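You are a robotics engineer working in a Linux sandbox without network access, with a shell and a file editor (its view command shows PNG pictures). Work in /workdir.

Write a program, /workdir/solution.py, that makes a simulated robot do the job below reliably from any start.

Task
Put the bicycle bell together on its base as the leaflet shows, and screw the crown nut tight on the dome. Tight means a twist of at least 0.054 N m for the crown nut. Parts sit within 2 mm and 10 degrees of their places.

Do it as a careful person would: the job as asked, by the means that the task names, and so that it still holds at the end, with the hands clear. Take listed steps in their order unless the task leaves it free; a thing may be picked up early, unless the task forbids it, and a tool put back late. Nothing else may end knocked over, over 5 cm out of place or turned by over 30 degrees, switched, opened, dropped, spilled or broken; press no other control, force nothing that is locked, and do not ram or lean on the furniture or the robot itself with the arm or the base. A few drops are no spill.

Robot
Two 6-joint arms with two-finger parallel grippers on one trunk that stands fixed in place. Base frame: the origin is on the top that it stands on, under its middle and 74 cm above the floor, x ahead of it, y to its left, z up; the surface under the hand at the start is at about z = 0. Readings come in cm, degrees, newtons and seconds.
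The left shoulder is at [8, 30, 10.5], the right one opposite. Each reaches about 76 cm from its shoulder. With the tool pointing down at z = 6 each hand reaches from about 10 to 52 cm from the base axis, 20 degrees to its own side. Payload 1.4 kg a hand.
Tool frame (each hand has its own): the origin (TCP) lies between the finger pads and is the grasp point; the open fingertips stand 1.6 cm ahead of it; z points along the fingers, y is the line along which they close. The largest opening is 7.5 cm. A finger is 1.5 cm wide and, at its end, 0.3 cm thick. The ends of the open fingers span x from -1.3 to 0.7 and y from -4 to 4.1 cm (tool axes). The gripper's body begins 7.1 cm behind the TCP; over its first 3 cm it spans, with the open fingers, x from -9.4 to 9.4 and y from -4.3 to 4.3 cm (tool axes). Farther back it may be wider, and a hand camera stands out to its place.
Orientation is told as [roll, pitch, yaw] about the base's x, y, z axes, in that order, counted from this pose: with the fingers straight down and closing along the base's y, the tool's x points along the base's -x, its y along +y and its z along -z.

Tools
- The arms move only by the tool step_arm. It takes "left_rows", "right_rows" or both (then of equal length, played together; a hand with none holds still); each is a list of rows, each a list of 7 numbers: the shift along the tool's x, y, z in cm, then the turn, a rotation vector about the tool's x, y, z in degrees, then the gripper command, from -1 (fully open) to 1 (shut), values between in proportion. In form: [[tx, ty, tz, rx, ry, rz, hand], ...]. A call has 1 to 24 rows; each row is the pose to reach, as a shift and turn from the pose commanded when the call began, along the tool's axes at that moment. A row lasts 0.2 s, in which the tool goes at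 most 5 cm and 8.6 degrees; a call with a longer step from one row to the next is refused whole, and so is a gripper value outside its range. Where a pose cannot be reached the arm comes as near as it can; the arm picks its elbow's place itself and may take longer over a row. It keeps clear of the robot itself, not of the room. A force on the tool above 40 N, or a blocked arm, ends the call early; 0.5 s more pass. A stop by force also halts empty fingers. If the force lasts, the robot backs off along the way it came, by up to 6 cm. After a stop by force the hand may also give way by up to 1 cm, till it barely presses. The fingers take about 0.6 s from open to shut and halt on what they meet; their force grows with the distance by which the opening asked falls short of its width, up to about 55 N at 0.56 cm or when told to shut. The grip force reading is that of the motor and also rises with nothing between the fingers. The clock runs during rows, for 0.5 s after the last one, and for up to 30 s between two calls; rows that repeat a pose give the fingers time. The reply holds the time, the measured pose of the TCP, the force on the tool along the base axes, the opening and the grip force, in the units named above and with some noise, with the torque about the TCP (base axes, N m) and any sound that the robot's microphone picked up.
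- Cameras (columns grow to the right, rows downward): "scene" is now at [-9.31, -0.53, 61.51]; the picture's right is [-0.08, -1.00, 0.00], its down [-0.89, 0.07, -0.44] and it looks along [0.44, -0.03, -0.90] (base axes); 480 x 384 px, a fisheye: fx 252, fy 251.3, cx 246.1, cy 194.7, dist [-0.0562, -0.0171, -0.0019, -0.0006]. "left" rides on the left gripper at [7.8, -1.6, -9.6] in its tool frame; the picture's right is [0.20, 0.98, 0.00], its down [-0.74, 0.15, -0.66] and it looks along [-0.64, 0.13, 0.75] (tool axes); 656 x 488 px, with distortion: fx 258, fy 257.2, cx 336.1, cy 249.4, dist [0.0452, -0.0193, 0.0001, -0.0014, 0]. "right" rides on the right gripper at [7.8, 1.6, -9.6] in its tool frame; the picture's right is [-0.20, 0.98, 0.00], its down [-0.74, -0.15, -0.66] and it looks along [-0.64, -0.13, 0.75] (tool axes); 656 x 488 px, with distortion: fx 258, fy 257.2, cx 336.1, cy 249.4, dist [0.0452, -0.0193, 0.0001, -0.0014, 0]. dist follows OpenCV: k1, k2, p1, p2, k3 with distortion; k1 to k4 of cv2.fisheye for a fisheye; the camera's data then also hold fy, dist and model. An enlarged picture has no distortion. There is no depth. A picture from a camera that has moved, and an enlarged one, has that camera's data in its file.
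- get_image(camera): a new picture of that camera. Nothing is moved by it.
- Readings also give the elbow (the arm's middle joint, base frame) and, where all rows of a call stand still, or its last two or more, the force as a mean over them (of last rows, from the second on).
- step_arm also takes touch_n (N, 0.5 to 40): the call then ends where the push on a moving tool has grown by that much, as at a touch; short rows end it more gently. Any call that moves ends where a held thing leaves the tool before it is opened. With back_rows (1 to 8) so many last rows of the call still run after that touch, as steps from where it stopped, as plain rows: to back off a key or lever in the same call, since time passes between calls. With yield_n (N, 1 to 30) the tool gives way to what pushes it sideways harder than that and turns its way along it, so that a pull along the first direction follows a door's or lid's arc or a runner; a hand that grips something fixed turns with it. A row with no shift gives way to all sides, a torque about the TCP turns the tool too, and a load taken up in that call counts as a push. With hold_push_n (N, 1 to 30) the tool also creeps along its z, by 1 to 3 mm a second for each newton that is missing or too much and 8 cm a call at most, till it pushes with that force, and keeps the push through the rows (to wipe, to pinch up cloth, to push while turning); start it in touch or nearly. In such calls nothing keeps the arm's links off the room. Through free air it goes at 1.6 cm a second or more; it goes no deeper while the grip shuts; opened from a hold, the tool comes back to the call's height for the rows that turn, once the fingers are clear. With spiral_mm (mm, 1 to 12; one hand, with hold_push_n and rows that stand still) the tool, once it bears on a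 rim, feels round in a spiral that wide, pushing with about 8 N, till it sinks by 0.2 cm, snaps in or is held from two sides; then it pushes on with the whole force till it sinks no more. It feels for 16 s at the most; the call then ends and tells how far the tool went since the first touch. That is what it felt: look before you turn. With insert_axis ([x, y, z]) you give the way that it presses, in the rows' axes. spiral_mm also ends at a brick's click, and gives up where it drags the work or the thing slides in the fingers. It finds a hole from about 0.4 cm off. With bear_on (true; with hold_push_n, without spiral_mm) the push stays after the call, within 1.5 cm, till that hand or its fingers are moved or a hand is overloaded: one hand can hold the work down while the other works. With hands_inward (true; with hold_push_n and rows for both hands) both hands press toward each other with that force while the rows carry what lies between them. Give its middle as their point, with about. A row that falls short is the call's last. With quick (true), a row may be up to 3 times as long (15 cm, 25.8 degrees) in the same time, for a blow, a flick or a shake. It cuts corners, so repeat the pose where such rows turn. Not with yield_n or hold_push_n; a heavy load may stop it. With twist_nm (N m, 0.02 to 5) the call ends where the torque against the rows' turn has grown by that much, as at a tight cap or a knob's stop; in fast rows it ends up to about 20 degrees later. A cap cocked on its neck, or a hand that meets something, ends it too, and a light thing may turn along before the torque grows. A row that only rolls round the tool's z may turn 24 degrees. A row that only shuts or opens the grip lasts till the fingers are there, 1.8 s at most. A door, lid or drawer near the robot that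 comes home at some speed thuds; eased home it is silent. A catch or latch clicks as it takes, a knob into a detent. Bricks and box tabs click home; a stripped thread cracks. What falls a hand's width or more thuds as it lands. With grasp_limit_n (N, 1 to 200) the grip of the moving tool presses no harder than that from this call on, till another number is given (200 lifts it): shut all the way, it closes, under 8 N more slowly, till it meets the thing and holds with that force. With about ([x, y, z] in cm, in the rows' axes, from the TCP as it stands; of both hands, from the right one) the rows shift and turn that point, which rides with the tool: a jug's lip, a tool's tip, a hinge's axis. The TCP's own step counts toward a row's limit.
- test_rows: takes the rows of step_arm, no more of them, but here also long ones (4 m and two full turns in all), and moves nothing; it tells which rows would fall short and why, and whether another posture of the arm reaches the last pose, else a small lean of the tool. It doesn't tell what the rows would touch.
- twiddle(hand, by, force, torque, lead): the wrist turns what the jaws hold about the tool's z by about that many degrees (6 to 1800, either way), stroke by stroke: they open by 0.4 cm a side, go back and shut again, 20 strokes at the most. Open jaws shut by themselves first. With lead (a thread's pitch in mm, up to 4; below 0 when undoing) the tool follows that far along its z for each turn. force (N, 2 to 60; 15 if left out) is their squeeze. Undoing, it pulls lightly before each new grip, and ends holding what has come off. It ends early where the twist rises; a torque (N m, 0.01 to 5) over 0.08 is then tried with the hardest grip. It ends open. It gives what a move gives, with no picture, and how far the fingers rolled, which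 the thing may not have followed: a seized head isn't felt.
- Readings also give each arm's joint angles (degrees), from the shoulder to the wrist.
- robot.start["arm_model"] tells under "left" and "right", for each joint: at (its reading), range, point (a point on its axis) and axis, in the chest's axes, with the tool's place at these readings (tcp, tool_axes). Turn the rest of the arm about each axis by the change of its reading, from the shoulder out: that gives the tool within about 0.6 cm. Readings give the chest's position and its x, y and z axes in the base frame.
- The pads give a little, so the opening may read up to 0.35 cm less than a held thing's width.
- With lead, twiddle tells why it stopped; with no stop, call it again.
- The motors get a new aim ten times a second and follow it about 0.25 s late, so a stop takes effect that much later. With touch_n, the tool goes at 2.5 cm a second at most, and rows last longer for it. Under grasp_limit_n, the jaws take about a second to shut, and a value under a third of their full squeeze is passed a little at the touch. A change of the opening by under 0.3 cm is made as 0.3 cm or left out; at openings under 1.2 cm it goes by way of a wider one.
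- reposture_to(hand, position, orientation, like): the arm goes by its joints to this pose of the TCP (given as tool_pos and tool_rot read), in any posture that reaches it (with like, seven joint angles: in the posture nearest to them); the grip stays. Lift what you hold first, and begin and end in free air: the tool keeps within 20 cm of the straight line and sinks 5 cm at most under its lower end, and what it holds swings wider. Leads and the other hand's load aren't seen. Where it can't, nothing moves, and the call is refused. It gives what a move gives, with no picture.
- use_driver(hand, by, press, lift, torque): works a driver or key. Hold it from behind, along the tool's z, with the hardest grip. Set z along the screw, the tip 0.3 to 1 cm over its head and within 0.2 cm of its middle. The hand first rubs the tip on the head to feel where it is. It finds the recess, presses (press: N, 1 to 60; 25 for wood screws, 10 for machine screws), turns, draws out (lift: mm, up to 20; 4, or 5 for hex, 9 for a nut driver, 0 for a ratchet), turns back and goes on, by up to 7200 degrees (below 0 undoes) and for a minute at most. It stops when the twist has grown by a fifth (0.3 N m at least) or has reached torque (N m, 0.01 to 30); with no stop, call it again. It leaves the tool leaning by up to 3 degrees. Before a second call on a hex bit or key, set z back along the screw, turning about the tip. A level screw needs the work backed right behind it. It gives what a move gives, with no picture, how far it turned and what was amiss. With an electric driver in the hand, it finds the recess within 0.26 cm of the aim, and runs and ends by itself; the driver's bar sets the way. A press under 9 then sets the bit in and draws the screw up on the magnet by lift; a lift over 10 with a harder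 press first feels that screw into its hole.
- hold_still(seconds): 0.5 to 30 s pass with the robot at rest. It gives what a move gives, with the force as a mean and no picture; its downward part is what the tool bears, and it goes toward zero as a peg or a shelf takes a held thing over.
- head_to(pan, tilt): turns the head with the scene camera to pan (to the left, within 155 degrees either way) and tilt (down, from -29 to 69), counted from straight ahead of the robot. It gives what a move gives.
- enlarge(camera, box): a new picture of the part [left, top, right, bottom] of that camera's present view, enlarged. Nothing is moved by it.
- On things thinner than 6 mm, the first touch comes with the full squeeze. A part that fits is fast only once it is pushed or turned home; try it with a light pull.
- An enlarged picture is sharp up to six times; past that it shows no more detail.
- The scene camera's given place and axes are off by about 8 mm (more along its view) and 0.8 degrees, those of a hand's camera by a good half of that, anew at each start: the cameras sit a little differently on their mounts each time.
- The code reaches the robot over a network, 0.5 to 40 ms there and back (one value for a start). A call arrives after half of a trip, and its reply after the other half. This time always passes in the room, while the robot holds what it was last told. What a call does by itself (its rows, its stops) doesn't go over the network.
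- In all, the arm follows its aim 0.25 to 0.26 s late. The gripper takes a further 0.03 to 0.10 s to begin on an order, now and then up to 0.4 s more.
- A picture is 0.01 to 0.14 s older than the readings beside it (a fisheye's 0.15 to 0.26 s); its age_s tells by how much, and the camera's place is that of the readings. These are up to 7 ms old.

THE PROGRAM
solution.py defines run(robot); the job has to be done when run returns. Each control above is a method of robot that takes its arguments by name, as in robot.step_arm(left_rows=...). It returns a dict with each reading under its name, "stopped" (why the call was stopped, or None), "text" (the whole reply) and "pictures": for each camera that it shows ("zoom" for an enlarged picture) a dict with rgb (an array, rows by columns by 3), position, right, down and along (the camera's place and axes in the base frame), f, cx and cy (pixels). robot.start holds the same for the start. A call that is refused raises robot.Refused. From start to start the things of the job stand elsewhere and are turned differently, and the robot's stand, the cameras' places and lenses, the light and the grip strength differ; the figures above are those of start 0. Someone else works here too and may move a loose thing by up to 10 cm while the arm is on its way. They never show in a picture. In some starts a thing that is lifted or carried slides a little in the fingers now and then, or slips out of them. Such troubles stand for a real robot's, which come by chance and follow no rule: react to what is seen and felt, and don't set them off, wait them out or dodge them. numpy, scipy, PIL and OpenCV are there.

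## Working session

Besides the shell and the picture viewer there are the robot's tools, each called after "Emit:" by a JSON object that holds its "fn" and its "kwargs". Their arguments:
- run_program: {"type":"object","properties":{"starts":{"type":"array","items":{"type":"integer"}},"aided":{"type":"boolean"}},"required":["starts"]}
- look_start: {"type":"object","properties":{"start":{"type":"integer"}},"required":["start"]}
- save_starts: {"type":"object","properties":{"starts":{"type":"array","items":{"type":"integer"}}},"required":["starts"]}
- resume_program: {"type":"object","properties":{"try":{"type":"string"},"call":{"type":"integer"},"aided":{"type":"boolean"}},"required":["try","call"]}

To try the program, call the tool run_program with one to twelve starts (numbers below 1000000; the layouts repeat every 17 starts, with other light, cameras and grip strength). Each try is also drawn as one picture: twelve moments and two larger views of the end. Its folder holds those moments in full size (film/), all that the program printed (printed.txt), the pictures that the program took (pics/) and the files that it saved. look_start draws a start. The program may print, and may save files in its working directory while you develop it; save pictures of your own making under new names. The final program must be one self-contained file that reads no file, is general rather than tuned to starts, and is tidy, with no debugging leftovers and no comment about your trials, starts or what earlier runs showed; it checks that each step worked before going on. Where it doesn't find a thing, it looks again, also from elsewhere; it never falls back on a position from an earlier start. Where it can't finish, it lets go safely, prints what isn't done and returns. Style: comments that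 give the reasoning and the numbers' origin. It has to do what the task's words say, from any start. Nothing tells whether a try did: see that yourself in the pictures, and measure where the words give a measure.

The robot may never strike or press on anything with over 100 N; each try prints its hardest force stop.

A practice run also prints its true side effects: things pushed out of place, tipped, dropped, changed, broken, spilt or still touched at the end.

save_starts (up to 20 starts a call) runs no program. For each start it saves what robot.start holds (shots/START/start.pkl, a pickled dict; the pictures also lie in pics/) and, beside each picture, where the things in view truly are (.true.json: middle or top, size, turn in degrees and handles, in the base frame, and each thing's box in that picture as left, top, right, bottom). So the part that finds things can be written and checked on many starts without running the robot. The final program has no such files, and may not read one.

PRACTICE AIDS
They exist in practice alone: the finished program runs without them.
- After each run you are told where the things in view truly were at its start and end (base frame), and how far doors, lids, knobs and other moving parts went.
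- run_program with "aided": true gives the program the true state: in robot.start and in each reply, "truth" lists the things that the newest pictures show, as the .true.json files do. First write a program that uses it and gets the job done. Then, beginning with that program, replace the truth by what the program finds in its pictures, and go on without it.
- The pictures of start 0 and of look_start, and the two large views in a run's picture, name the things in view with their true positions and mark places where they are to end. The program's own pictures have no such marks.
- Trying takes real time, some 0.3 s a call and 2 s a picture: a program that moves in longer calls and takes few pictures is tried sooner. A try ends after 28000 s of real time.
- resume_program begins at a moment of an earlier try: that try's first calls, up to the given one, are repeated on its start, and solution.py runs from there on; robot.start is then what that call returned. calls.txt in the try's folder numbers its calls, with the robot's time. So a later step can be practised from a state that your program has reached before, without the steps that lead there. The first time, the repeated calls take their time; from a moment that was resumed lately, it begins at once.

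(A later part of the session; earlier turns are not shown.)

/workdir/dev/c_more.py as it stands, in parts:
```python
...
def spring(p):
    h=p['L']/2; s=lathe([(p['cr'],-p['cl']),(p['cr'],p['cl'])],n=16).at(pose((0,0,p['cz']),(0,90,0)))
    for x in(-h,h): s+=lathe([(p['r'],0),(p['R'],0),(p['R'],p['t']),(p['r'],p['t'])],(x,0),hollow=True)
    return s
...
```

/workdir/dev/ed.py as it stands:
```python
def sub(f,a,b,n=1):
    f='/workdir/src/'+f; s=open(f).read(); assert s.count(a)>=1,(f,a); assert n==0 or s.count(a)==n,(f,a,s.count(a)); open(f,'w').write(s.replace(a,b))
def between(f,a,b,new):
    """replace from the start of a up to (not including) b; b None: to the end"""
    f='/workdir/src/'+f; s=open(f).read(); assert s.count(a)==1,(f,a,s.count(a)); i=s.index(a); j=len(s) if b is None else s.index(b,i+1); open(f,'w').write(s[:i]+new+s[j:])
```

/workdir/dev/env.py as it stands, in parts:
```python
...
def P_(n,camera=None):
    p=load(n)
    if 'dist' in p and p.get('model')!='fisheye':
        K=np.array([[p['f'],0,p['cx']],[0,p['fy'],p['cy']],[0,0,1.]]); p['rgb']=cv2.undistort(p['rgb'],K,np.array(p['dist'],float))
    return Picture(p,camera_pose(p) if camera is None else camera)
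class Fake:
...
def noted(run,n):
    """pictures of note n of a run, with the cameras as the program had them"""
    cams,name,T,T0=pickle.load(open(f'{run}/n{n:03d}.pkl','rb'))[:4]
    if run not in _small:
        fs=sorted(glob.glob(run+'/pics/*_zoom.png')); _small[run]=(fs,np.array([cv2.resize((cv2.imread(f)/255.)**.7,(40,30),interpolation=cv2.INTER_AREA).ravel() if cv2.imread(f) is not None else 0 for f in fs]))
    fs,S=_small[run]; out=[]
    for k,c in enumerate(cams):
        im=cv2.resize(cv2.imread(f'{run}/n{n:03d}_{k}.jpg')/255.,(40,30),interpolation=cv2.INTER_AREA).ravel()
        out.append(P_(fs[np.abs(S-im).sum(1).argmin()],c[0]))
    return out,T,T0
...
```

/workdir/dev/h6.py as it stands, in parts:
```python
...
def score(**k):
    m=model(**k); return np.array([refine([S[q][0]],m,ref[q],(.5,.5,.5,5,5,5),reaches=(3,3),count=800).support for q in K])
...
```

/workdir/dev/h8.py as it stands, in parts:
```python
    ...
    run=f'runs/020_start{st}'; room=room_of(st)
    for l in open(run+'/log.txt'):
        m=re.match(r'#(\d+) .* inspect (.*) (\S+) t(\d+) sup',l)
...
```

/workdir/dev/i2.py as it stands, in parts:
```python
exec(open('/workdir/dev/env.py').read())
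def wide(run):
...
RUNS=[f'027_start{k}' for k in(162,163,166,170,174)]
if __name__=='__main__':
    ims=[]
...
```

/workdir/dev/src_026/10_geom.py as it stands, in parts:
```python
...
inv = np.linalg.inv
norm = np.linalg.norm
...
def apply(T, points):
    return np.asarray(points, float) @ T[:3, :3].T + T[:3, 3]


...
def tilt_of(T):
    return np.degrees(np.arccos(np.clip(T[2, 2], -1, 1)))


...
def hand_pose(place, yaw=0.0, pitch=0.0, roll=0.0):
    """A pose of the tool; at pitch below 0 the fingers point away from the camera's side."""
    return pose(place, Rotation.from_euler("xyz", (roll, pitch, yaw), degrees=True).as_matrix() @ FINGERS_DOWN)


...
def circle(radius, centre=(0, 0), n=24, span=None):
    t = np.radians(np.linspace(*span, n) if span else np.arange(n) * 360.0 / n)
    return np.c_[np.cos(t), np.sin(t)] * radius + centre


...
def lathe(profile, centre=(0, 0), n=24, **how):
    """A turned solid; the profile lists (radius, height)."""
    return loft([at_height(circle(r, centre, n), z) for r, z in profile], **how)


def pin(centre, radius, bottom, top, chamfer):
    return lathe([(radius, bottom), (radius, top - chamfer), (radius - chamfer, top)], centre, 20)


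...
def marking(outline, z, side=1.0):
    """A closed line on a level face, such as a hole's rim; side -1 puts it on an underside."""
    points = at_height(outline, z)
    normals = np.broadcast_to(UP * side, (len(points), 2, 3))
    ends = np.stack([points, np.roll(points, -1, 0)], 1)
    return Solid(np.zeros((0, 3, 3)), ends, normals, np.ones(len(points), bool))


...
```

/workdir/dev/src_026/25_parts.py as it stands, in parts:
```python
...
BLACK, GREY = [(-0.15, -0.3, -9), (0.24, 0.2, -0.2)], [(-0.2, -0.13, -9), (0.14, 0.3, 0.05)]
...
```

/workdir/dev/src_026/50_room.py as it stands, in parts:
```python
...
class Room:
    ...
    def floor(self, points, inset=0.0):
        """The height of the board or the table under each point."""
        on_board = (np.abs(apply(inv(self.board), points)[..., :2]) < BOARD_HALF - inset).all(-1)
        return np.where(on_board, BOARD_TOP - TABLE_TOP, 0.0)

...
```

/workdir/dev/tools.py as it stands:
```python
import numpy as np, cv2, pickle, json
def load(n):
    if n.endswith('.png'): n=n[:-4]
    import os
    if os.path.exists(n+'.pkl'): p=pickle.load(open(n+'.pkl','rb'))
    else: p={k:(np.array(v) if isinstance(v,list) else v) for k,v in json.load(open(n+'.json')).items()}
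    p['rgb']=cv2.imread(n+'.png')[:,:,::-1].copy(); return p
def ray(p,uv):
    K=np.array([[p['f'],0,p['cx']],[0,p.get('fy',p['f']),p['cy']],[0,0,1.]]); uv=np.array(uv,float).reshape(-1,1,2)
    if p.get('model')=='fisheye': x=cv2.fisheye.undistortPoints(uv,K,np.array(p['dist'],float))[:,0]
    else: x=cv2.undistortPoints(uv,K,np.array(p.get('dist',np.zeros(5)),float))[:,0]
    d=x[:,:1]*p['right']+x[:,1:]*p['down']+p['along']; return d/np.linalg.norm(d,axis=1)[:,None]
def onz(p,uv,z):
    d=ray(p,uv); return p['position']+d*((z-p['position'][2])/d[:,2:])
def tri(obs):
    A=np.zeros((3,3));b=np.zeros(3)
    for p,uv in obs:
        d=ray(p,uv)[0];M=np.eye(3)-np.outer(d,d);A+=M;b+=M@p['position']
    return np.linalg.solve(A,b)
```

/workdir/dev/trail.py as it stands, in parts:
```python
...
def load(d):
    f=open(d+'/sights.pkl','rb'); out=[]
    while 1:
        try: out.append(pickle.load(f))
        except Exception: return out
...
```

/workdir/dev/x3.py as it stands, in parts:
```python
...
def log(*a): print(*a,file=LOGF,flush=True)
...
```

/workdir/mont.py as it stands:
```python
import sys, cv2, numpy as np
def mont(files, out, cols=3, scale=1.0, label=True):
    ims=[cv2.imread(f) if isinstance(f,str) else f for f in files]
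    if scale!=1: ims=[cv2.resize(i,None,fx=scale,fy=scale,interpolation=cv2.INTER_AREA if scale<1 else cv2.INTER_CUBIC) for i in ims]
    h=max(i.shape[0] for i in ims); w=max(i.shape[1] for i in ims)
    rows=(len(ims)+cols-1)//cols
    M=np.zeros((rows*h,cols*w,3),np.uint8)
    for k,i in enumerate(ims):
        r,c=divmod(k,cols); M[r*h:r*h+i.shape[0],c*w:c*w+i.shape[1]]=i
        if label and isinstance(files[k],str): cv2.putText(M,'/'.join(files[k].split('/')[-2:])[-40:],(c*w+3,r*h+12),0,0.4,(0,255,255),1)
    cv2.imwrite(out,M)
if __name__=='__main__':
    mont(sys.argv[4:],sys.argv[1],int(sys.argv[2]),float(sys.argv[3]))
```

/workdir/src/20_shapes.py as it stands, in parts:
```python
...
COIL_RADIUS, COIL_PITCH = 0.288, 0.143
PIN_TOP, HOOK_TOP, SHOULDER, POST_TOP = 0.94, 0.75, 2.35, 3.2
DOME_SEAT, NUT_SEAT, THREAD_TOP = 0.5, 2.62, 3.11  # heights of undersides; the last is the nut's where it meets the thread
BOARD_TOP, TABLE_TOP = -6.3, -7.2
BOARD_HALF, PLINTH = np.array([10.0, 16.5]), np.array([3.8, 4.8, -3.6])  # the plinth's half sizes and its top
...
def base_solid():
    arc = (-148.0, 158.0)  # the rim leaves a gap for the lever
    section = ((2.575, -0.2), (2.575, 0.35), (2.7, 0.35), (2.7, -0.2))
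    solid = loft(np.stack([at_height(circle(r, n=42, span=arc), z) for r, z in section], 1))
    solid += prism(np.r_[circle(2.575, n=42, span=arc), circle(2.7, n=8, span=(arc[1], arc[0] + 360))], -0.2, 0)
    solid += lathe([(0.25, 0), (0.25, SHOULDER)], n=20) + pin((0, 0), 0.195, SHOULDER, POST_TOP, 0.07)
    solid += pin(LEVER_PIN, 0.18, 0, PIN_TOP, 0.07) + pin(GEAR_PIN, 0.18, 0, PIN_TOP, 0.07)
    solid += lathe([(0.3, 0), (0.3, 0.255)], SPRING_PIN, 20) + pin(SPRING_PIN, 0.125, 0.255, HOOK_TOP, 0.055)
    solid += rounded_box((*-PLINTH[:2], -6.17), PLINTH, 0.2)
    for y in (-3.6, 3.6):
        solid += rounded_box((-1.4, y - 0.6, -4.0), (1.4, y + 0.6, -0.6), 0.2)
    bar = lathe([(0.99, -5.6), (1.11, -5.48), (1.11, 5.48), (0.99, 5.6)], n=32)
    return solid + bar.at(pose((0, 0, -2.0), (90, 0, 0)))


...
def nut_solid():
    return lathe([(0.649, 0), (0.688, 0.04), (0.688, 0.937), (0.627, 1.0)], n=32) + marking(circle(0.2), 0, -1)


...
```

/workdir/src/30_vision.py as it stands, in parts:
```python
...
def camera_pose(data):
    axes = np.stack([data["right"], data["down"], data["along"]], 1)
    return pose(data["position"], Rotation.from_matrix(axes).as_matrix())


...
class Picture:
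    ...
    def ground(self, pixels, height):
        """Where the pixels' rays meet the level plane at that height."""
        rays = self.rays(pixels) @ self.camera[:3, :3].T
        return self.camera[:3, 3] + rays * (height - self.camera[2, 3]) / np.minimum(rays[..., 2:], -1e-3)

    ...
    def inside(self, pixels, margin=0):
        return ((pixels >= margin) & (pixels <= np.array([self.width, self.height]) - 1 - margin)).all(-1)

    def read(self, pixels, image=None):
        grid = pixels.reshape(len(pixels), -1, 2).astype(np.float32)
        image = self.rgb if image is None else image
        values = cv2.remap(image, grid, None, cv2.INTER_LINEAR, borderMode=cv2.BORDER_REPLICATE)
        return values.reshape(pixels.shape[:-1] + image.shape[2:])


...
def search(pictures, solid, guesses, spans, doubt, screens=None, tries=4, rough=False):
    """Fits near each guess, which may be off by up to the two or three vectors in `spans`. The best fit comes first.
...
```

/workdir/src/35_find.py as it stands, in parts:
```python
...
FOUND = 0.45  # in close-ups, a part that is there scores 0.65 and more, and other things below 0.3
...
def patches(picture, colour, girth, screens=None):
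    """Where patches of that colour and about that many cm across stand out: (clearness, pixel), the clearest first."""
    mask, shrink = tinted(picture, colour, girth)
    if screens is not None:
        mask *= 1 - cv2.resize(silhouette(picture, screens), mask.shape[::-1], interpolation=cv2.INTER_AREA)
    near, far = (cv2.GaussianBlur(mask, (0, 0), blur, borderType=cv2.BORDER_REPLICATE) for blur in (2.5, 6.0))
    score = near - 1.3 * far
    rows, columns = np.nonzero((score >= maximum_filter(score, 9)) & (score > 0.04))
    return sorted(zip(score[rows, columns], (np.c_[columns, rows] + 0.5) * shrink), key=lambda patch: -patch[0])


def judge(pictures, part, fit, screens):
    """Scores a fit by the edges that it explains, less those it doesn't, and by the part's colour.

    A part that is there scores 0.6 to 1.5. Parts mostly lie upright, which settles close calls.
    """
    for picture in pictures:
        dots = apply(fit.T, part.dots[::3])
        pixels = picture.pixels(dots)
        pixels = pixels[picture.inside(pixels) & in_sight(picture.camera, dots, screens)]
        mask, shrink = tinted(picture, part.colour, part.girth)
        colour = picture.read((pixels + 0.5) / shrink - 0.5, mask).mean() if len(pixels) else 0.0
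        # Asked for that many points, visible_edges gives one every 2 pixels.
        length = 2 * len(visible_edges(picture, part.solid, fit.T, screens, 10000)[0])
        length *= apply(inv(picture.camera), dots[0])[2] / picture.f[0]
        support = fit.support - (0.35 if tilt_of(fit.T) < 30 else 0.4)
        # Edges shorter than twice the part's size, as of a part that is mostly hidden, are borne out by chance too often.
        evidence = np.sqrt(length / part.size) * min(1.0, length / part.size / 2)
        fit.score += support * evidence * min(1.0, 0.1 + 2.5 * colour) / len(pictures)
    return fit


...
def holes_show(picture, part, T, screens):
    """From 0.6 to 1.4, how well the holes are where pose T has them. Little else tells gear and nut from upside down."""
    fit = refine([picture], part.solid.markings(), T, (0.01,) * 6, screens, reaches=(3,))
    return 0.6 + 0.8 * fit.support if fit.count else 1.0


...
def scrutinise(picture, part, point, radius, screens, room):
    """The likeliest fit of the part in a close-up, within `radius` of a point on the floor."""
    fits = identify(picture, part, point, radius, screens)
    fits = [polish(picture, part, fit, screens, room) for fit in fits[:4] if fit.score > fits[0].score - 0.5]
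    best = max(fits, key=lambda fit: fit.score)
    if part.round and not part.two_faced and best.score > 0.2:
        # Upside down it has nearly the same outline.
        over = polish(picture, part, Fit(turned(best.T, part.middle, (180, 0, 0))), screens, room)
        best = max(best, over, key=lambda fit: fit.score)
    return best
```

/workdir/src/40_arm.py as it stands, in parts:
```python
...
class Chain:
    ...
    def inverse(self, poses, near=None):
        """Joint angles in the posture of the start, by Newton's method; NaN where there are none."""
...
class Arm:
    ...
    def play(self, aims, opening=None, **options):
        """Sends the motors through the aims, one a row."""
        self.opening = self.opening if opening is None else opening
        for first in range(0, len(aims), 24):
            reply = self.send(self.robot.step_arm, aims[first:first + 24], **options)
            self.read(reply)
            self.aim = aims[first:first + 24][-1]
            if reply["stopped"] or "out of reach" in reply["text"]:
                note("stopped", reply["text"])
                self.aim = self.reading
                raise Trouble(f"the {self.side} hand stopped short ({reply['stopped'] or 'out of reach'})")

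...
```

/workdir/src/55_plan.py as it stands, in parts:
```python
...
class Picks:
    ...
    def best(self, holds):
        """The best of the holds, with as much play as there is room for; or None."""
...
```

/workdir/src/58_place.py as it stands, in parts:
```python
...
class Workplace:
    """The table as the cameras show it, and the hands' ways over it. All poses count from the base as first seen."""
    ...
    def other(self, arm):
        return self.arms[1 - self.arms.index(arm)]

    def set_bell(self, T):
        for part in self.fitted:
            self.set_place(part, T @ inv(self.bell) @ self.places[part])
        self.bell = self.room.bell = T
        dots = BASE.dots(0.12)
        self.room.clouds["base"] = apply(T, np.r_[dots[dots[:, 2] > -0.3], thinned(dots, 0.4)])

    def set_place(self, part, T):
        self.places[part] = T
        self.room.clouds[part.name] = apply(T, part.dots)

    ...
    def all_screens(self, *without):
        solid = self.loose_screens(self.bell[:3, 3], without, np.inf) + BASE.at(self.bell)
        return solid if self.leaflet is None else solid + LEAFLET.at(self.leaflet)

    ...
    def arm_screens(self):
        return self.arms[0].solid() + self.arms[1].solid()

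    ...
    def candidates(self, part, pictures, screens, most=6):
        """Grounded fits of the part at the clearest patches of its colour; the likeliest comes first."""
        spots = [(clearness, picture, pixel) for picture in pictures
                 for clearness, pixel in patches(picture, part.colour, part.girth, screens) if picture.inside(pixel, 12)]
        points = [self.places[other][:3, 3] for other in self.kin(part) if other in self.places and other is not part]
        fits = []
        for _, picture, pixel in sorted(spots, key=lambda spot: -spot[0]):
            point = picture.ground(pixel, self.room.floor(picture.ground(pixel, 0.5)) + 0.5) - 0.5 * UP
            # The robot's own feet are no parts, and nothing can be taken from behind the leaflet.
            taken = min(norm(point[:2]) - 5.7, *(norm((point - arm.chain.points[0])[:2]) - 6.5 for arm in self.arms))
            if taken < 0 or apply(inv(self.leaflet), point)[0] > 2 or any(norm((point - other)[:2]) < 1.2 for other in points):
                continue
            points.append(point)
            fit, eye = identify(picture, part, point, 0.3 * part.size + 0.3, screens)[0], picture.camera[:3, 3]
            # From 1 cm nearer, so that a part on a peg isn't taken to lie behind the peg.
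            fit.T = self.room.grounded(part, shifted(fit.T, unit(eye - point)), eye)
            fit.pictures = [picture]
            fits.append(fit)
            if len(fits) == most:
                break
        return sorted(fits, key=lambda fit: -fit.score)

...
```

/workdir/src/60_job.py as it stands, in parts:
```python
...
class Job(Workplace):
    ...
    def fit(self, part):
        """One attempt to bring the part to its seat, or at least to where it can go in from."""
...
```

```bash
cd /workdir; cat > dev/j1.py <<'EOF'
exec(open('/workdir/dev/env.py').read())
import re
def headset(run):
    """a Workplace-like stand-in with the head's tiles of the first review"""
    L=open(run+'/log.txt').read(); num=lambda s:[float(v) for v in re.findall(r'-?\d+\.?\d*(?:e-?\d+)?',s)]
    n=int(re.search(r'#(\d+) \S+ \S+ leaflet',L).group(1)); cams,_,leaf,_=pickle.load(open(f'{run}/n{n:03d}.pkl','rb'))[:4]
    n=int(re.search(r'#(\d+) \S+ \S+ scan',L).group(1)); cams,_,_,bell=pickle.load(open(f'{run}/n{n:03d}.pkl','rb'))[:4]
    st=int(run.split('start')[1])%17; J=Workplace(Fake(st)); J.set_bell(bell); J.room.board=bell; J.leaflet=leaf
    for a in J.arms: a.angles=a.chain.inverse(hand_pose((24,40*a.outward,14)))[0]
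    fs=[f for f in sorted(glob.glob(run+'/pics/*_zoom.json'))[:30] if json.load(open(f))['position'][2]>50]
    calls=[l.split() for l in open(run+'/calls.txt')]; k=[i for i,c in enumerate(calls) if c[3]=='step_arm'][0]
    first=sum(c[3]=='enlarge' for c in calls[:k]); tiles=[P_(f[:-4]+'png',cams[0][0]) for f in fs[first+1:first+10]]
    for t in tiles: t.cast=cams[0][3]
    for m in re.finditer(r'#(\d+) t\d c\S+ scan ([a-z ]+) [\d.]+ sup',L):
        p=[p for p in J.parts if p.name==m.group(2)][0]
        if p.colour is not BLACK: J.set_place(p,pickle.load(open(f'{run}/n{int(m.group(1)):03d}.pkl','rb'))[2])
    m=re.search(r'PLAN lever spring.*?\[(.*?)\]',L); true=np.array(num(m.group(1))) if m else None
    return J,tiles,true
if __name__=='__main__':
  for run in sorted(glob.glob('/workdir/runs/02[68]_*')+glob.glob('/workdir/runs/020_*')):
    J,tiles,true=headset(run); part=J.parts[1]; screens=J.all_screens(part)+J.arm_screens(); out=[]
    for p in tiles:
        for s,px in patches(p,part.colour,part.girth,screens):
            g=p.ground(px,J.room.floor(p.ground(px,.5))+.5)
            taken=min(norm(g[:2])-5.7,*(norm((g-a.chain.points[0])[:2])-6.5 for a in J.arms))
            if p.inside(px,12) and taken>0 and apply(inv(J.leaflet),g)[0]<2: out.append((s,g))
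    out.sort(key=lambda o:-o[0])
    print(run[-12:],int(run.split('start')[1])%17,len(tiles),len(out),' '.join(f"{'*' if true is not None and norm((g-true)[:2])<1.7 else ''}{s:.2f}({(g-J.bell[:3,3])[0]:.0f},{(g-J.bell[:3,3])[1]:.0f})" for s,g in out[:9]))
EOF
python3 dev/j1.py
```

```text
020_start119 0 9 100 *0.26(-1,-10) *0.24(-1,-10) 0.24(-16,-36) 0.21(-39,-26) *0.21(-3,-9) *0.21(-2,-9) *0.19(-2,-9) 0.19(-3,-17) 0.18(-38,-47)
020_start120 1 9 83 0.34(-15,-0) 0.34(-15,-0) 0.31(2,-17) 0.28(-14,2) 0.27(-14,2) 0.25(2,-17) *0.24(8,-5) *0.23(7,-6) 0.22(-10,5)
020_start121 2 9 92 0.34(-39,-25) *0.34(9,22) 0.33(-16,-30) 0.31(-17,-29) 0.31(-14,-5) 0.27(-14,-5) 0.27(-18,-26) 0.23(-10,7) 0.23(-38,-27)
020_start122 3 9 89 0.39(-13,1) 0.37(-14,-2) 0.33(-13,1) 0.32(-14,-2) *0.26(9,3) 0.26(-10,-10) *0.24(8,4) 0.24(-10,-13) 0.23(-11,-15)
020_start123 4 9 153 0.40(-16,-34) 0.36(-39,-28) *0.34(8,19) 0.31(-19,-31) 0.25(-19,-31) 0.23(-38,-30) 0.23(-10,-15) 0.22(-39,15) 0.22(-38,-21)
020_start124 5 9 87 *0.38(-1,17) *0.36(-1,17) 0.27(0,-17) 0.23(-0,-17) 0.21(-10,-12) 0.20(-39,-15) 0.20(-9,2) 0.20(-10,-9) 0.20(-10,-6)
020_start125 6 9 100 0.35(-2,-34) 0.35(3,-40) *0.26(8,-0) 0.24(15,-6) *0.22(8,-0) 0.21(-11,-14) 0.21(14,7) 0.21(-39,-35) 0.21(-27,10)
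020_start126 7 9 116 0.40(-1,38) 0.38(-2,-17) *0.38(2,23) *0.37(2,23) 0.36(-2,-17) 0.34(-27,32) 0.26(6,-17) 0.24(6,-17) 0.21(15,2)
020_start128 9 9 164 0.39(3,-38) 0.34(11,15) 0.31(11,15) 0.23(-10,-7) 0.21(-11,-12) 0.21(-10,-9) 0.21(-10,11) 0.21(-11,-12) 0.21(15,-15)
020_start130 11 9 141 0.39(11,14) *0.38(3,-17) *0.36(3,-17) 0.27(1,-5) 0.22(-11,12) 0.22(-11,-11) 0.21(-11,14) 0.21(-11,12) 0.21(-11,-6)
020_start132 13 9 83 *0.34(-1,19) *0.32(-2,19) *0.31(-1,19) 0.26(-9,2) 0.26(1,-6) 0.23(1,-6) 0.22(-10,-7) 0.21(-10,-6) 0.21(15,-10)
020_start133 14 9 93 *0.34(3,-19) *0.30(3,-19) 0.23(-11,-8) 0.22(-10,10) 0.22(-10,7) 0.22(-11,-14) 0.21(-11,-7) 0.21(-11,-9) 0.21(-11,-12)
026_start136 0 9 102 0.36(-2,-17) 0.34(-2,-17) *0.32(-1,-10) *0.32(-1,-10) *0.30(-2,-9) *0.30(-1,-9) 0.28(1,-6) 0.25(6,-17) 0.23(-39,-9)
026_start137 1 9 86 0.28(6,-37) 0.27(11,-29) 0.27(10,-31) 0.27(11,-30) 0.26(8,-33) 0.26(10,-31) 0.26(14,-39) 0.25(7,-34) 0.25(2,-17)
026_start139 3 9 75 *0.24(9,3) *0.23(9,4) 0.22(-22,-0) 0.22(-10,7) 0.21(-10,11) 0.20(-10,-8) 0.20(-10,11) 0.20(14,-7) 0.20(-10,-6)
026_start141 5 9 94 *0.38(-1,17) *0.36(-0,17) 0.24(-0,-17) 0.23(-0,-17) 0.22(-10,12) 0.22(-11,-6) 0.21(-11,-11) 0.21(-11,-10) 0.21(-27,10)
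026_start143 7 9 113 *0.36(2,23) *0.34(2,23) 0.33(-3,-17) 0.28(-2,-17) 0.27(-39,23) 0.21(-10,6) 0.20(-10,11) 0.20(-10,5) 0.20(15,-1)
026_start144 8 9 93 0.33(-3,-17) *0.30(-0,11) *0.28(-0,11) *0.28(-1,10) *0.28(-0,11) 0.27(-17,10) *0.26(-0,11) *0.25(-2,10) 0.25(-17,10)
026_start145 9 9 74 *0.31(11,16) *0.30(11,16) 0.22(-10,-14) 0.21(-10,-3) 0.21(-10,-13) 0.21(-10,-9) 0.20(-10,-12) 0.20(-10,8) 0.20(-10,-13)
026_start146 10 9 93 *0.34(10,-10) *0.31(11,-11) *0.31(11,-11) *0.29(11,-11) 0.23(-10,8) 0.22(-11,-11) 0.22(-11,-12) 0.21(-10,-8) 0.21(14,5)
026_start147 11 9 99 *0.39(3,-17) *0.37(3,-17) 0.25(1,-5) 0.23(-10,7) 0.22(-11,-8) 0.22(-11,-13) 0.21(-10,9) 0.21(-11,-8) 0.21(-10,12)
026_start149 13 9 107 *0.34(-1,19) *0.33(-1,19) *0.32(-2,19) 0.25(-11,-6) 0.23(-10,10) 0.22(-10,11) 0.21(-10,-13) 0.21(-10,-1) 0.21(-10,14)
026_start151 15 9 99 *0.36(5,21) *0.35(5,21) 0.25(14,-23) 0.22(-38,24) 0.22(-10,-11) 0.21(1,-5) 0.21(-10,7) 0.21(-11,-12) 0.21(15,2)
026_start152 16 9 111 0.36(11,-9) 0.35(11,-15) *0.30(-2,-10) 0.28(-17,-6) 0.28(12,-12) *0.27(-2,-11) *0.26(-2,-9) *0.25(-2,-10) 0.25(-11,-11)
028_start179 9 9 77 *0.32(11,16) *0.30(11,16) 0.23(15,-13) 0.22(14,5) 0.22(-11,13) 0.22(15,-10) 0.22(-10,8) 0.22(-11,11) 0.22(-10,-6)
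028_start180 10 9 93 *0.34(11,-10) *0.33(11,-11) *0.32(11,-11) *0.30(11,-11) 0.23(13,-25) 0.23(14,8) 0.22(13,-14) 0.22(13,-24) 0.22(13,-18)
028_start183 13 9 183 *0.32(-2,19) *0.32(-1,19) *0.31(-1,19) 0.28(1,-6) 0.21(15,-14) 0.21(-39,-10) 0.21(-39,-12) 0.21(15,-25) 0.21(-10,13)
028_start190 3 9 67 *0.24(9,3) *0.23(9,3) 0.22(-22,0) *0.21(8,4) 0.21(-9,2) 0.18(-13,32) 0.18(-9,1) 0.18(-10,-8) 0.17(-10,-8)
```

```bash
cd /workdir; cp -r src dev/src_028; cat > /tmp/e.py <<'EOF'
exec(open('/workdir/dev/ed.py').read())
# heights
sub('20_shapes.py','0.94, 0.75, 2.35, 3.2','0.94, 0.75, 2.35, 3.3')
sub('20_shapes.py','BOARD_TOP, TABLE_TOP = -6.3, -7.2','BOARD_TOP, TABLE_TOP = -6.2, -7.1')
sub('20_shapes.py','pin((0, 0), 0.195, SHOULDER, POST_TOP, 0.07)','pin((0, 0), 0.195, SHOULDER, POST_TOP, 0.095)')
sub('20_shapes.py','(*-PLINTH[:2], -6.17)','(*-PLINTH[:2], BOARD_TOP)')
sub('20_shapes.py','lathe([(0.649, 0), (0.688, 0.04), (0.688, 0.937), (0.627, 1.0)], n=32) + marking(circle(0.2), 0, -1)',
    'lathe([(0.654, 0), (0.694, 0.04), (0.694, 0.937), (0.632, 1.0)], n=32) + marking(circle(0.235), 0, -1)')
sub('35_find.py','From 0.6 to 1.4, how well','From 0.4 to 1.6, how well')
sub('35_find.py','return 0.6 + 0.8 * fit.support if fit.count else 1.0','return 0.4 + 1.2 * fit.support if fit.count else 1.0')
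sub('35_find.py','''        best = max(best, over, key=lambda fit: fit.score)
''','''        other, best = sorted((best, over), key=lambda fit: fit.score)
        if tilt_of(best.T) > 45 and other.score > 0.8 * best.score:
            best.score = min(best.score, FOUND + 0.05)  # which asks for a look from another side
''')
# blobs before lines
between('35_find.py','    rows, columns = np.nonzero((score >= maximum_filter(score, 9))','def judge(','''    rows, columns = np.nonzero((score >= maximum_filter(score, 9)) & (score > 0.04))
    # A patch that goes on further than any part does is likely a line, such as the shadow of an edge.
    around = np.zeros((29, 29), np.uint8)
    score -= 0.4 * cv2.dilate(near, cv2.circle(around, (14, 14), 14, 1))
    return sorted(zip(score[rows, columns], (np.c_[columns, rows] + 0.5) * shrink), key=lambda patch: -patch[0])


''')
EOF
python3 /tmp/e.py; python3 dev/j1.py | cut -c1-150
```

```text
020_start119 0 9 100 0.24(-16,-36) *0.20(-2,-9) *0.20(-1,-10) *0.19(-2,-9) 0.18(-39,-26) 0.15(5,-17) 0.13(-44,-19) 0.13(-3,-17) *0.13(-1,-10)
020_start120 1 9 83 0.29(-15,-0) 0.23(-14,2) 0.21(2,-17) 0.20(2,-17) *0.17(7,-6) *0.16(8,-5) 0.16(-15,-0) 0.12(-10,-15) 0.10(-10,-8)
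020_start121 2 9 92 *0.33(9,22) 0.28(-16,-30) 0.21(-14,-5) 0.18(-17,-29) 0.17(-18,-26) 0.16(-14,-5) 0.12(0,-38) 0.11(-39,-25) 0.09(-11,11)
020_start122 3 9 89 *0.22(9,3) *0.20(9,3) 0.14(-13,1) 0.13(-14,-2) *0.11(8,4) 0.10(-3,-20) 0.09(-13,1) 0.09(2,17) 0.08(-14,-2)
020_start123 4 9 153 *0.32(8,19) 0.32(-16,-34) 0.23(-19,-31) 0.18(-19,-31) 0.14(-39,-28) 0.13(-28,4) 0.11(11,-2) 0.10(-39,15) 0.10(7,-17)
020_start124 5 9 87 *0.35(-1,17) *0.27(-1,17) 0.27(0,-17) 0.23(-0,-17) 0.14(-4,-17) 0.11(-10,-12) 0.10(-6,-19) 0.10(-39,-22) 0.10(16,15)
020_start125 6 9 98 0.34(-2,-34) 0.34(3,-40) *0.24(8,-0) *0.21(8,-0) 0.19(1,-6) 0.17(1,-6) 0.17(1,-6) 0.13(14,7) 0.12(14,18)
020_start126 7 9 116 0.38(-1,38) *0.37(2,23) *0.34(2,23) 0.33(-27,32) 0.32(-2,-17) 0.30(-2,-17) 0.18(6,-17) 0.17(-29,28) 0.15(6,-17)
020_start128 9 9 164 0.39(3,-38) 0.27(11,15) 0.27(11,15) 0.09(15,-15) 0.09(-11,-12) 0.08(16,-24) 0.08(14,9) 0.07(15,-14) 0.07(15,-10)
020_start130 11 9 141 *0.30(3,-17) *0.28(3,-17) 0.28(11,14) 0.26(1,-5) 0.20(1,-5) 0.12(4,13) 0.12(15,-35) 0.10(-11,12) 0.09(4,13)
020_start132 13 9 83 *0.30(-1,19) 0.25(1,-6) *0.23(-2,19) 0.21(1,-6) *0.18(-1,19) 0.14(-9,2) 0.13(7,-17) 0.12(-0,8) 0.11(-11,12)
020_start133 14 9 93 *0.23(3,-19) *0.19(3,-19) 0.17(1,-5) 0.16(1,-5) 0.14(-14,-3) 0.11(-10,9) 0.11(-39,33) 0.10(5,13) 0.10(-11,-8)
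026_start136 0 9 102 0.35(-2,-17) 0.32(-2,-17) *0.29(-2,-9) *0.28(-1,-9) 0.28(1,-6) *0.25(-1,-10) 0.22(1,-6) 0.21(6,-17) *0.19(-1,-10)
026_start137 1 9 86 0.26(14,-39) 0.24(2,-17) 0.22(2,-17) *0.20(8,-5) *0.15(7,-6) *0.14(8,-5) 0.13(-10,-7) 0.11(19,-17) 0.10(-10,-13)
026_start139 3 9 75 *0.22(9,3) *0.20(9,4) 0.11(1,-6) 0.09(-10,11) 0.08(-10,11) 0.08(-10,7) 0.08(-0,8) 0.07(14,-6) 0.07(14,13)
026_start141 5 9 94 *0.32(-1,17) *0.27(-0,17) 0.23(-0,-17) 0.23(-0,-17) 0.17(-4,-17) 0.14(17,23) 0.13(-6,-20) 0.12(-5,-17) 0.10(18,27)
026_start143 7 9 113 *0.34(2,23) *0.32(2,23) 0.26(-3,-17) 0.22(-2,-17) 0.13(-39,23) 0.12(5,13) 0.12(1,-5) 0.11(0,-21) 0.10(1,-21)
026_start144 8 9 93 0.33(-3,-17) 0.23(-3,-18) *0.23(-0,11) 0.18(4,-17) *0.18(-0,11) *0.18(-0,11) 0.16(5,-17) 0.15(4,-17) 0.15(15,9)
026_start145 9 9 74 *0.24(11,16) *0.21(11,16) 0.11(1,17) 0.11(1,17) 0.09(-10,7) 0.09(14,14) 0.08(14,10) 0.07(1,-6) 0.07(6,13)
026_start146 10 9 93 *0.25(10,-10) *0.21(11,-11) *0.18(11,-11) *0.17(11,-11) 0.12(13,-25) 0.10(-11,-12) 0.09(-10,8) 0.09(-10,15) 0.08(1,17)
026_start147 11 9 99 *0.33(3,-17) *0.28(3,-17) 0.19(1,-5) 0.17(1,-5) 0.12(-1,8) 0.12(-0,8) 0.11(-10,7) 0.11(-1,13) 0.11(4,13)
026_start149 13 9 107 *0.28(-2,19) *0.28(-1,19) *0.23(-1,19) 0.10(9,17) 0.09(-10,10) 0.09(5,17) 0.09(15,-26) 0.07(-39,-27) 0.07(15,13)
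026_start151 15 9 99 *0.34(5,21) *0.28(5,21) 0.20(1,-5) 0.19(1,-5) 0.13(-1,8) 0.11(-10,16) 0.11(-10,15) 0.11(-0,8) 0.10(14,-23)
026_start152 16 9 111 *0.20(-2,-9) *0.19(-2,-10) *0.14(-2,-10) *0.13(-2,-10) 0.11(-0,8) 0.11(-3,-5) 0.10(7,-17) 0.09(11,-15) *0.09(-2,-11)
028_start179 9 9 77 *0.24(11,16) *0.22(11,16) 0.15(4,-38) 0.12(15,-13) 0.10(-11,13) 0.08(7,-17) 0.07(15,-14) 0.07(15,-10) 0.07(1,-6)
028_start180 10 9 93 *0.32(11,-11) *0.23(11,-10) *0.19(11,-11) *0.19(11,-11) 0.14(13,-24) 0.13(1,-6) 0.10(1,17) 0.10(13,-25) 0.10(-14,11)
028_start183 13 9 183 0.28(1,-6) *0.25(-1,19) 0.20(1,-6) *0.17(-1,19) *0.16(-2,19) 0.14(15,-25) 0.13(15,-14) 0.09(-10,11) 0.08(-11,-13)
028_start190 3 9 67 *0.22(9,3) *0.20(9,3) 0.18(-13,32) 0.12(-13,32) 0.09(-10,-9) 0.09(-22,0) 0.09(-10,7) 0.09(-9,2) 0.09(-7,-17)
```

```bash
cd /workdir; cat > /tmp/e.py <<'EOF'
exec(open('/workdir/dev/ed.py').read())
sub('58_place.py','for _, picture, pixel in sorted(spots','for clearness, picture, pixel in sorted(spots')
sub('58_place.py','''            fit.pictures = [picture]
            fits.append''','''            fit.pictures, fit.clearness = [picture], clearness
            fits.append''')
EOF
python3 /tmp/e.py; cat > dev/j2.py <<'EOF'
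__name__='x'; exec(open('/workdir/dev/j1.py').read())
for run in sorted(glob.glob('/workdir/runs/02[68]_*'))[int(sys.argv[1])::2]:
    J,tiles,true=headset(run); L=open(run+'/log.txt').read()
    for k in (1,4,7):
        part=J.parts[k]; screens=J.all_screens(part)+J.arm_screens(); m=re.search(r'PLAN '+part.name+r'.*?\[(.*?)\]',L); true=np.array([float(v) for v in m.group(1).split()]) if m else np.zeros(3)
        print(run[-12:],part.name[:6],' '.join(f"{'*' if norm((f.T[:3,3]-true)[:2])<2 else ''}{f.score:.2f}/{f.clearness:.2f}" for f in J.candidates(part,tiles,screens,5)),flush=True)
EOF
(OMP_NUM_THREADS=1 python3 dev/j2.py 0 > /tmp/a.txt &); OMP_NUM_THREADS=1 python3 dev/j2.py 1 > /tmp/b.txt; sleep 5; cat /tmp/a.txt /tmp/b.txt | sort -k2,2 -s
```

```text
026_start136 bell d *0.55/0.46 -0.07/0.15 -0.09/0.11 -0.12/0.29 -0.27/0.37
026_start139 bell d *0.47/0.46 -0.03/0.12 -0.03/0.08 -0.25/0.39
026_start143 bell d *0.41/0.47 -0.10/0.09 -0.21/0.41 -0.27/0.37
026_start145 bell d 0.52/0.45 -0.05/0.04 -0.13/0.16 -0.21/0.38
026_start147 bell d *0.44/0.45 *0.12/0.18 -0.09/0.12 -0.26/0.29 -0.26/0.18
026_start151 bell d *0.74/0.46 -0.11/0.12 -0.20/0.41
028_start179 bell d 0.52/0.47 -0.06/0.05 -0.17/0.12 -0.22/0.32 -0.26/0.21
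028_start183 bell d *0.64/0.46 -0.08/0.19 -0.15/-0.31 -0.20/0.28 -0.20/0.32
026_start137 bell d *0.71/0.36 0.06/0.25 -0.03/0.17 -0.26/0.34
026_start141 bell d *0.40/0.46 -0.06/0.21 -0.10/0.27 -0.20/0.29 -0.42/0.30
026_start144 bell d *0.70/0.44 -0.08/0.07 -0.11/0.27 -0.11/0.16 -0.21/0.30
026_start146 bell d 0.49/0.47 -0.17/0.17
026_start149 bell d 0.64/0.46 -0.01/0.21 -0.22/0.34
026_start152 bell d *0.57/0.45 -0.08/0.10 -0.11/0.19 -0.16/0.37 -0.21/0.29
028_start180 bell d *0.51/0.47 -0.06/0.04 -0.10/0.16 -0.23/0.21 -0.26/0.34
028_start190 bell d *0.49/0.45 -0.10/0.17 -0.23/0.37
026_start136 lever  *1.14/0.29 0.35/0.28 0.32/0.16 0.22/0.35 0.08/0.21
026_start139 lever  *1.14/0.22 0.32/0.09 0.30/0.08 0.18/0.11 0.13/0.08
026_start143 lever  *0.99/0.34 0.69/0.13 0.30/0.26 0.20/0.12 0.00/0.12
026_start145 lever  0.53/0.09 *0.46/0.24 0.18/0.09 0.16/0.08 0.13/0.11
026_start147 lever  *0.71/0.33 0.19/0.11 0.15/0.11 0.13/0.12 0.12/0.19
026_start151 lever  *0.99/0.34 0.39/0.11 0.13/0.13 0.07/0.10 0.00/0.20
028_start179 lever  0.53/0.10 *0.49/0.24 0.39/0.12 0.20/0.08 0.10/0.15
028_start183 lever  *1.05/0.25 *1.03/0.16 0.23/0.14 0.15/0.13 0.06/0.28
026_start137 lever  *1.15/0.20 0.35/0.13 0.29/0.24 0.24/0.26 0.09/0.11
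026_start141 lever  *0.79/0.32 0.18/0.23 0.16/0.17 0.11/0.14 -0.01/0.13
026_start144 lever  *1.11/0.14 *1.08/0.23 0.48/0.15 0.09/0.18 0.08/0.33
026_start146 lever  0.42/0.10 0.36/0.09 0.28/0.09 *0.26/0.25 0.25/0.12
026_start149 lever  *0.97/0.28 0.34/0.09 0.32/0.09 0.31/0.09 0.19/0.10
026_start152 lever  *1.16/0.20 0.47/0.09 0.31/0.10 0.16/0.11 0.07/0.11
028_start180 lever  *0.24/0.32 0.22/0.14 0.22/0.10 0.22/0.10 0.05/0.13
028_start190 lever  *1.14/0.22 0.34/0.09 0.16/0.09 0.09/0.09 -0.02/0.18
026_start136 rotor  *0.98/0.32 0.36/0.25 0.11/0.26 0.08/0.16 0.00/0.25
026_start139 rotor  *0.88/0.32 0.11/0.08 0.00/0.08 0.00/0.06 -0.03/0.24
026_start143 rotor  *1.05/0.33 0.09/0.20 0.07/-0.24 0.00/-0.23 -0.09/0.27
026_start145 rotor  1.02/0.32 0.51/0.22 0.22/0.18 0.04/0.25 0.00/-0.01
026_start147 rotor  *1.04/0.33 0.20/0.25 -0.00/0.24 -0.02/0.29 -0.11/0.23
026_start151 rotor  *1.09/0.33 0.24/0.20 0.13/0.32 -0.01/0.13 -0.06/0.12
028_start179 rotor  1.09/0.28 1.08/0.30 0.22/0.18 0.13/0.41 0.03/0.27
028_start183 rotor  *0.98/0.35 0.08/0.22 0.00/0.23 -0.01/0.34 -0.07/0.09
026_start137 rotor  *1.03/0.21 *1.01/0.31 0.21/-0.06 0.03/0.08 -0.05/0.20
026_start141 rotor  *1.02/0.33 0.71/0.08 0.54/0.20 0.20/0.20 0.00/0.19
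026_start144 rotor  *1.06/0.31 0.17/0.13 0.00/0.05 -0.01/0.17 -0.03/-0.24
026_start146 rotor  1.02/0.33 0.21/0.23 0.06/0.12 0.00/0.30 0.00/0.15
026_start149 rotor  *0.97/0.32 0.05/0.31 0.04/0.20 0.02/-0.26 0.01/-0.21
026_start152 rotor  *0.84/0.21 0.16/0.15 0.00/0.30 0.00/0.09 -0.06/0.15
028_start180 rotor  *1.13/0.32 0.72/0.03 0.14/0.23 0.00/0.15 -0.04/0.21
028_start190 rotor  *1.11/0.29 0.09/0.10 0.04/-0.08 0.02/-0.01 -0.04/-0.23
```

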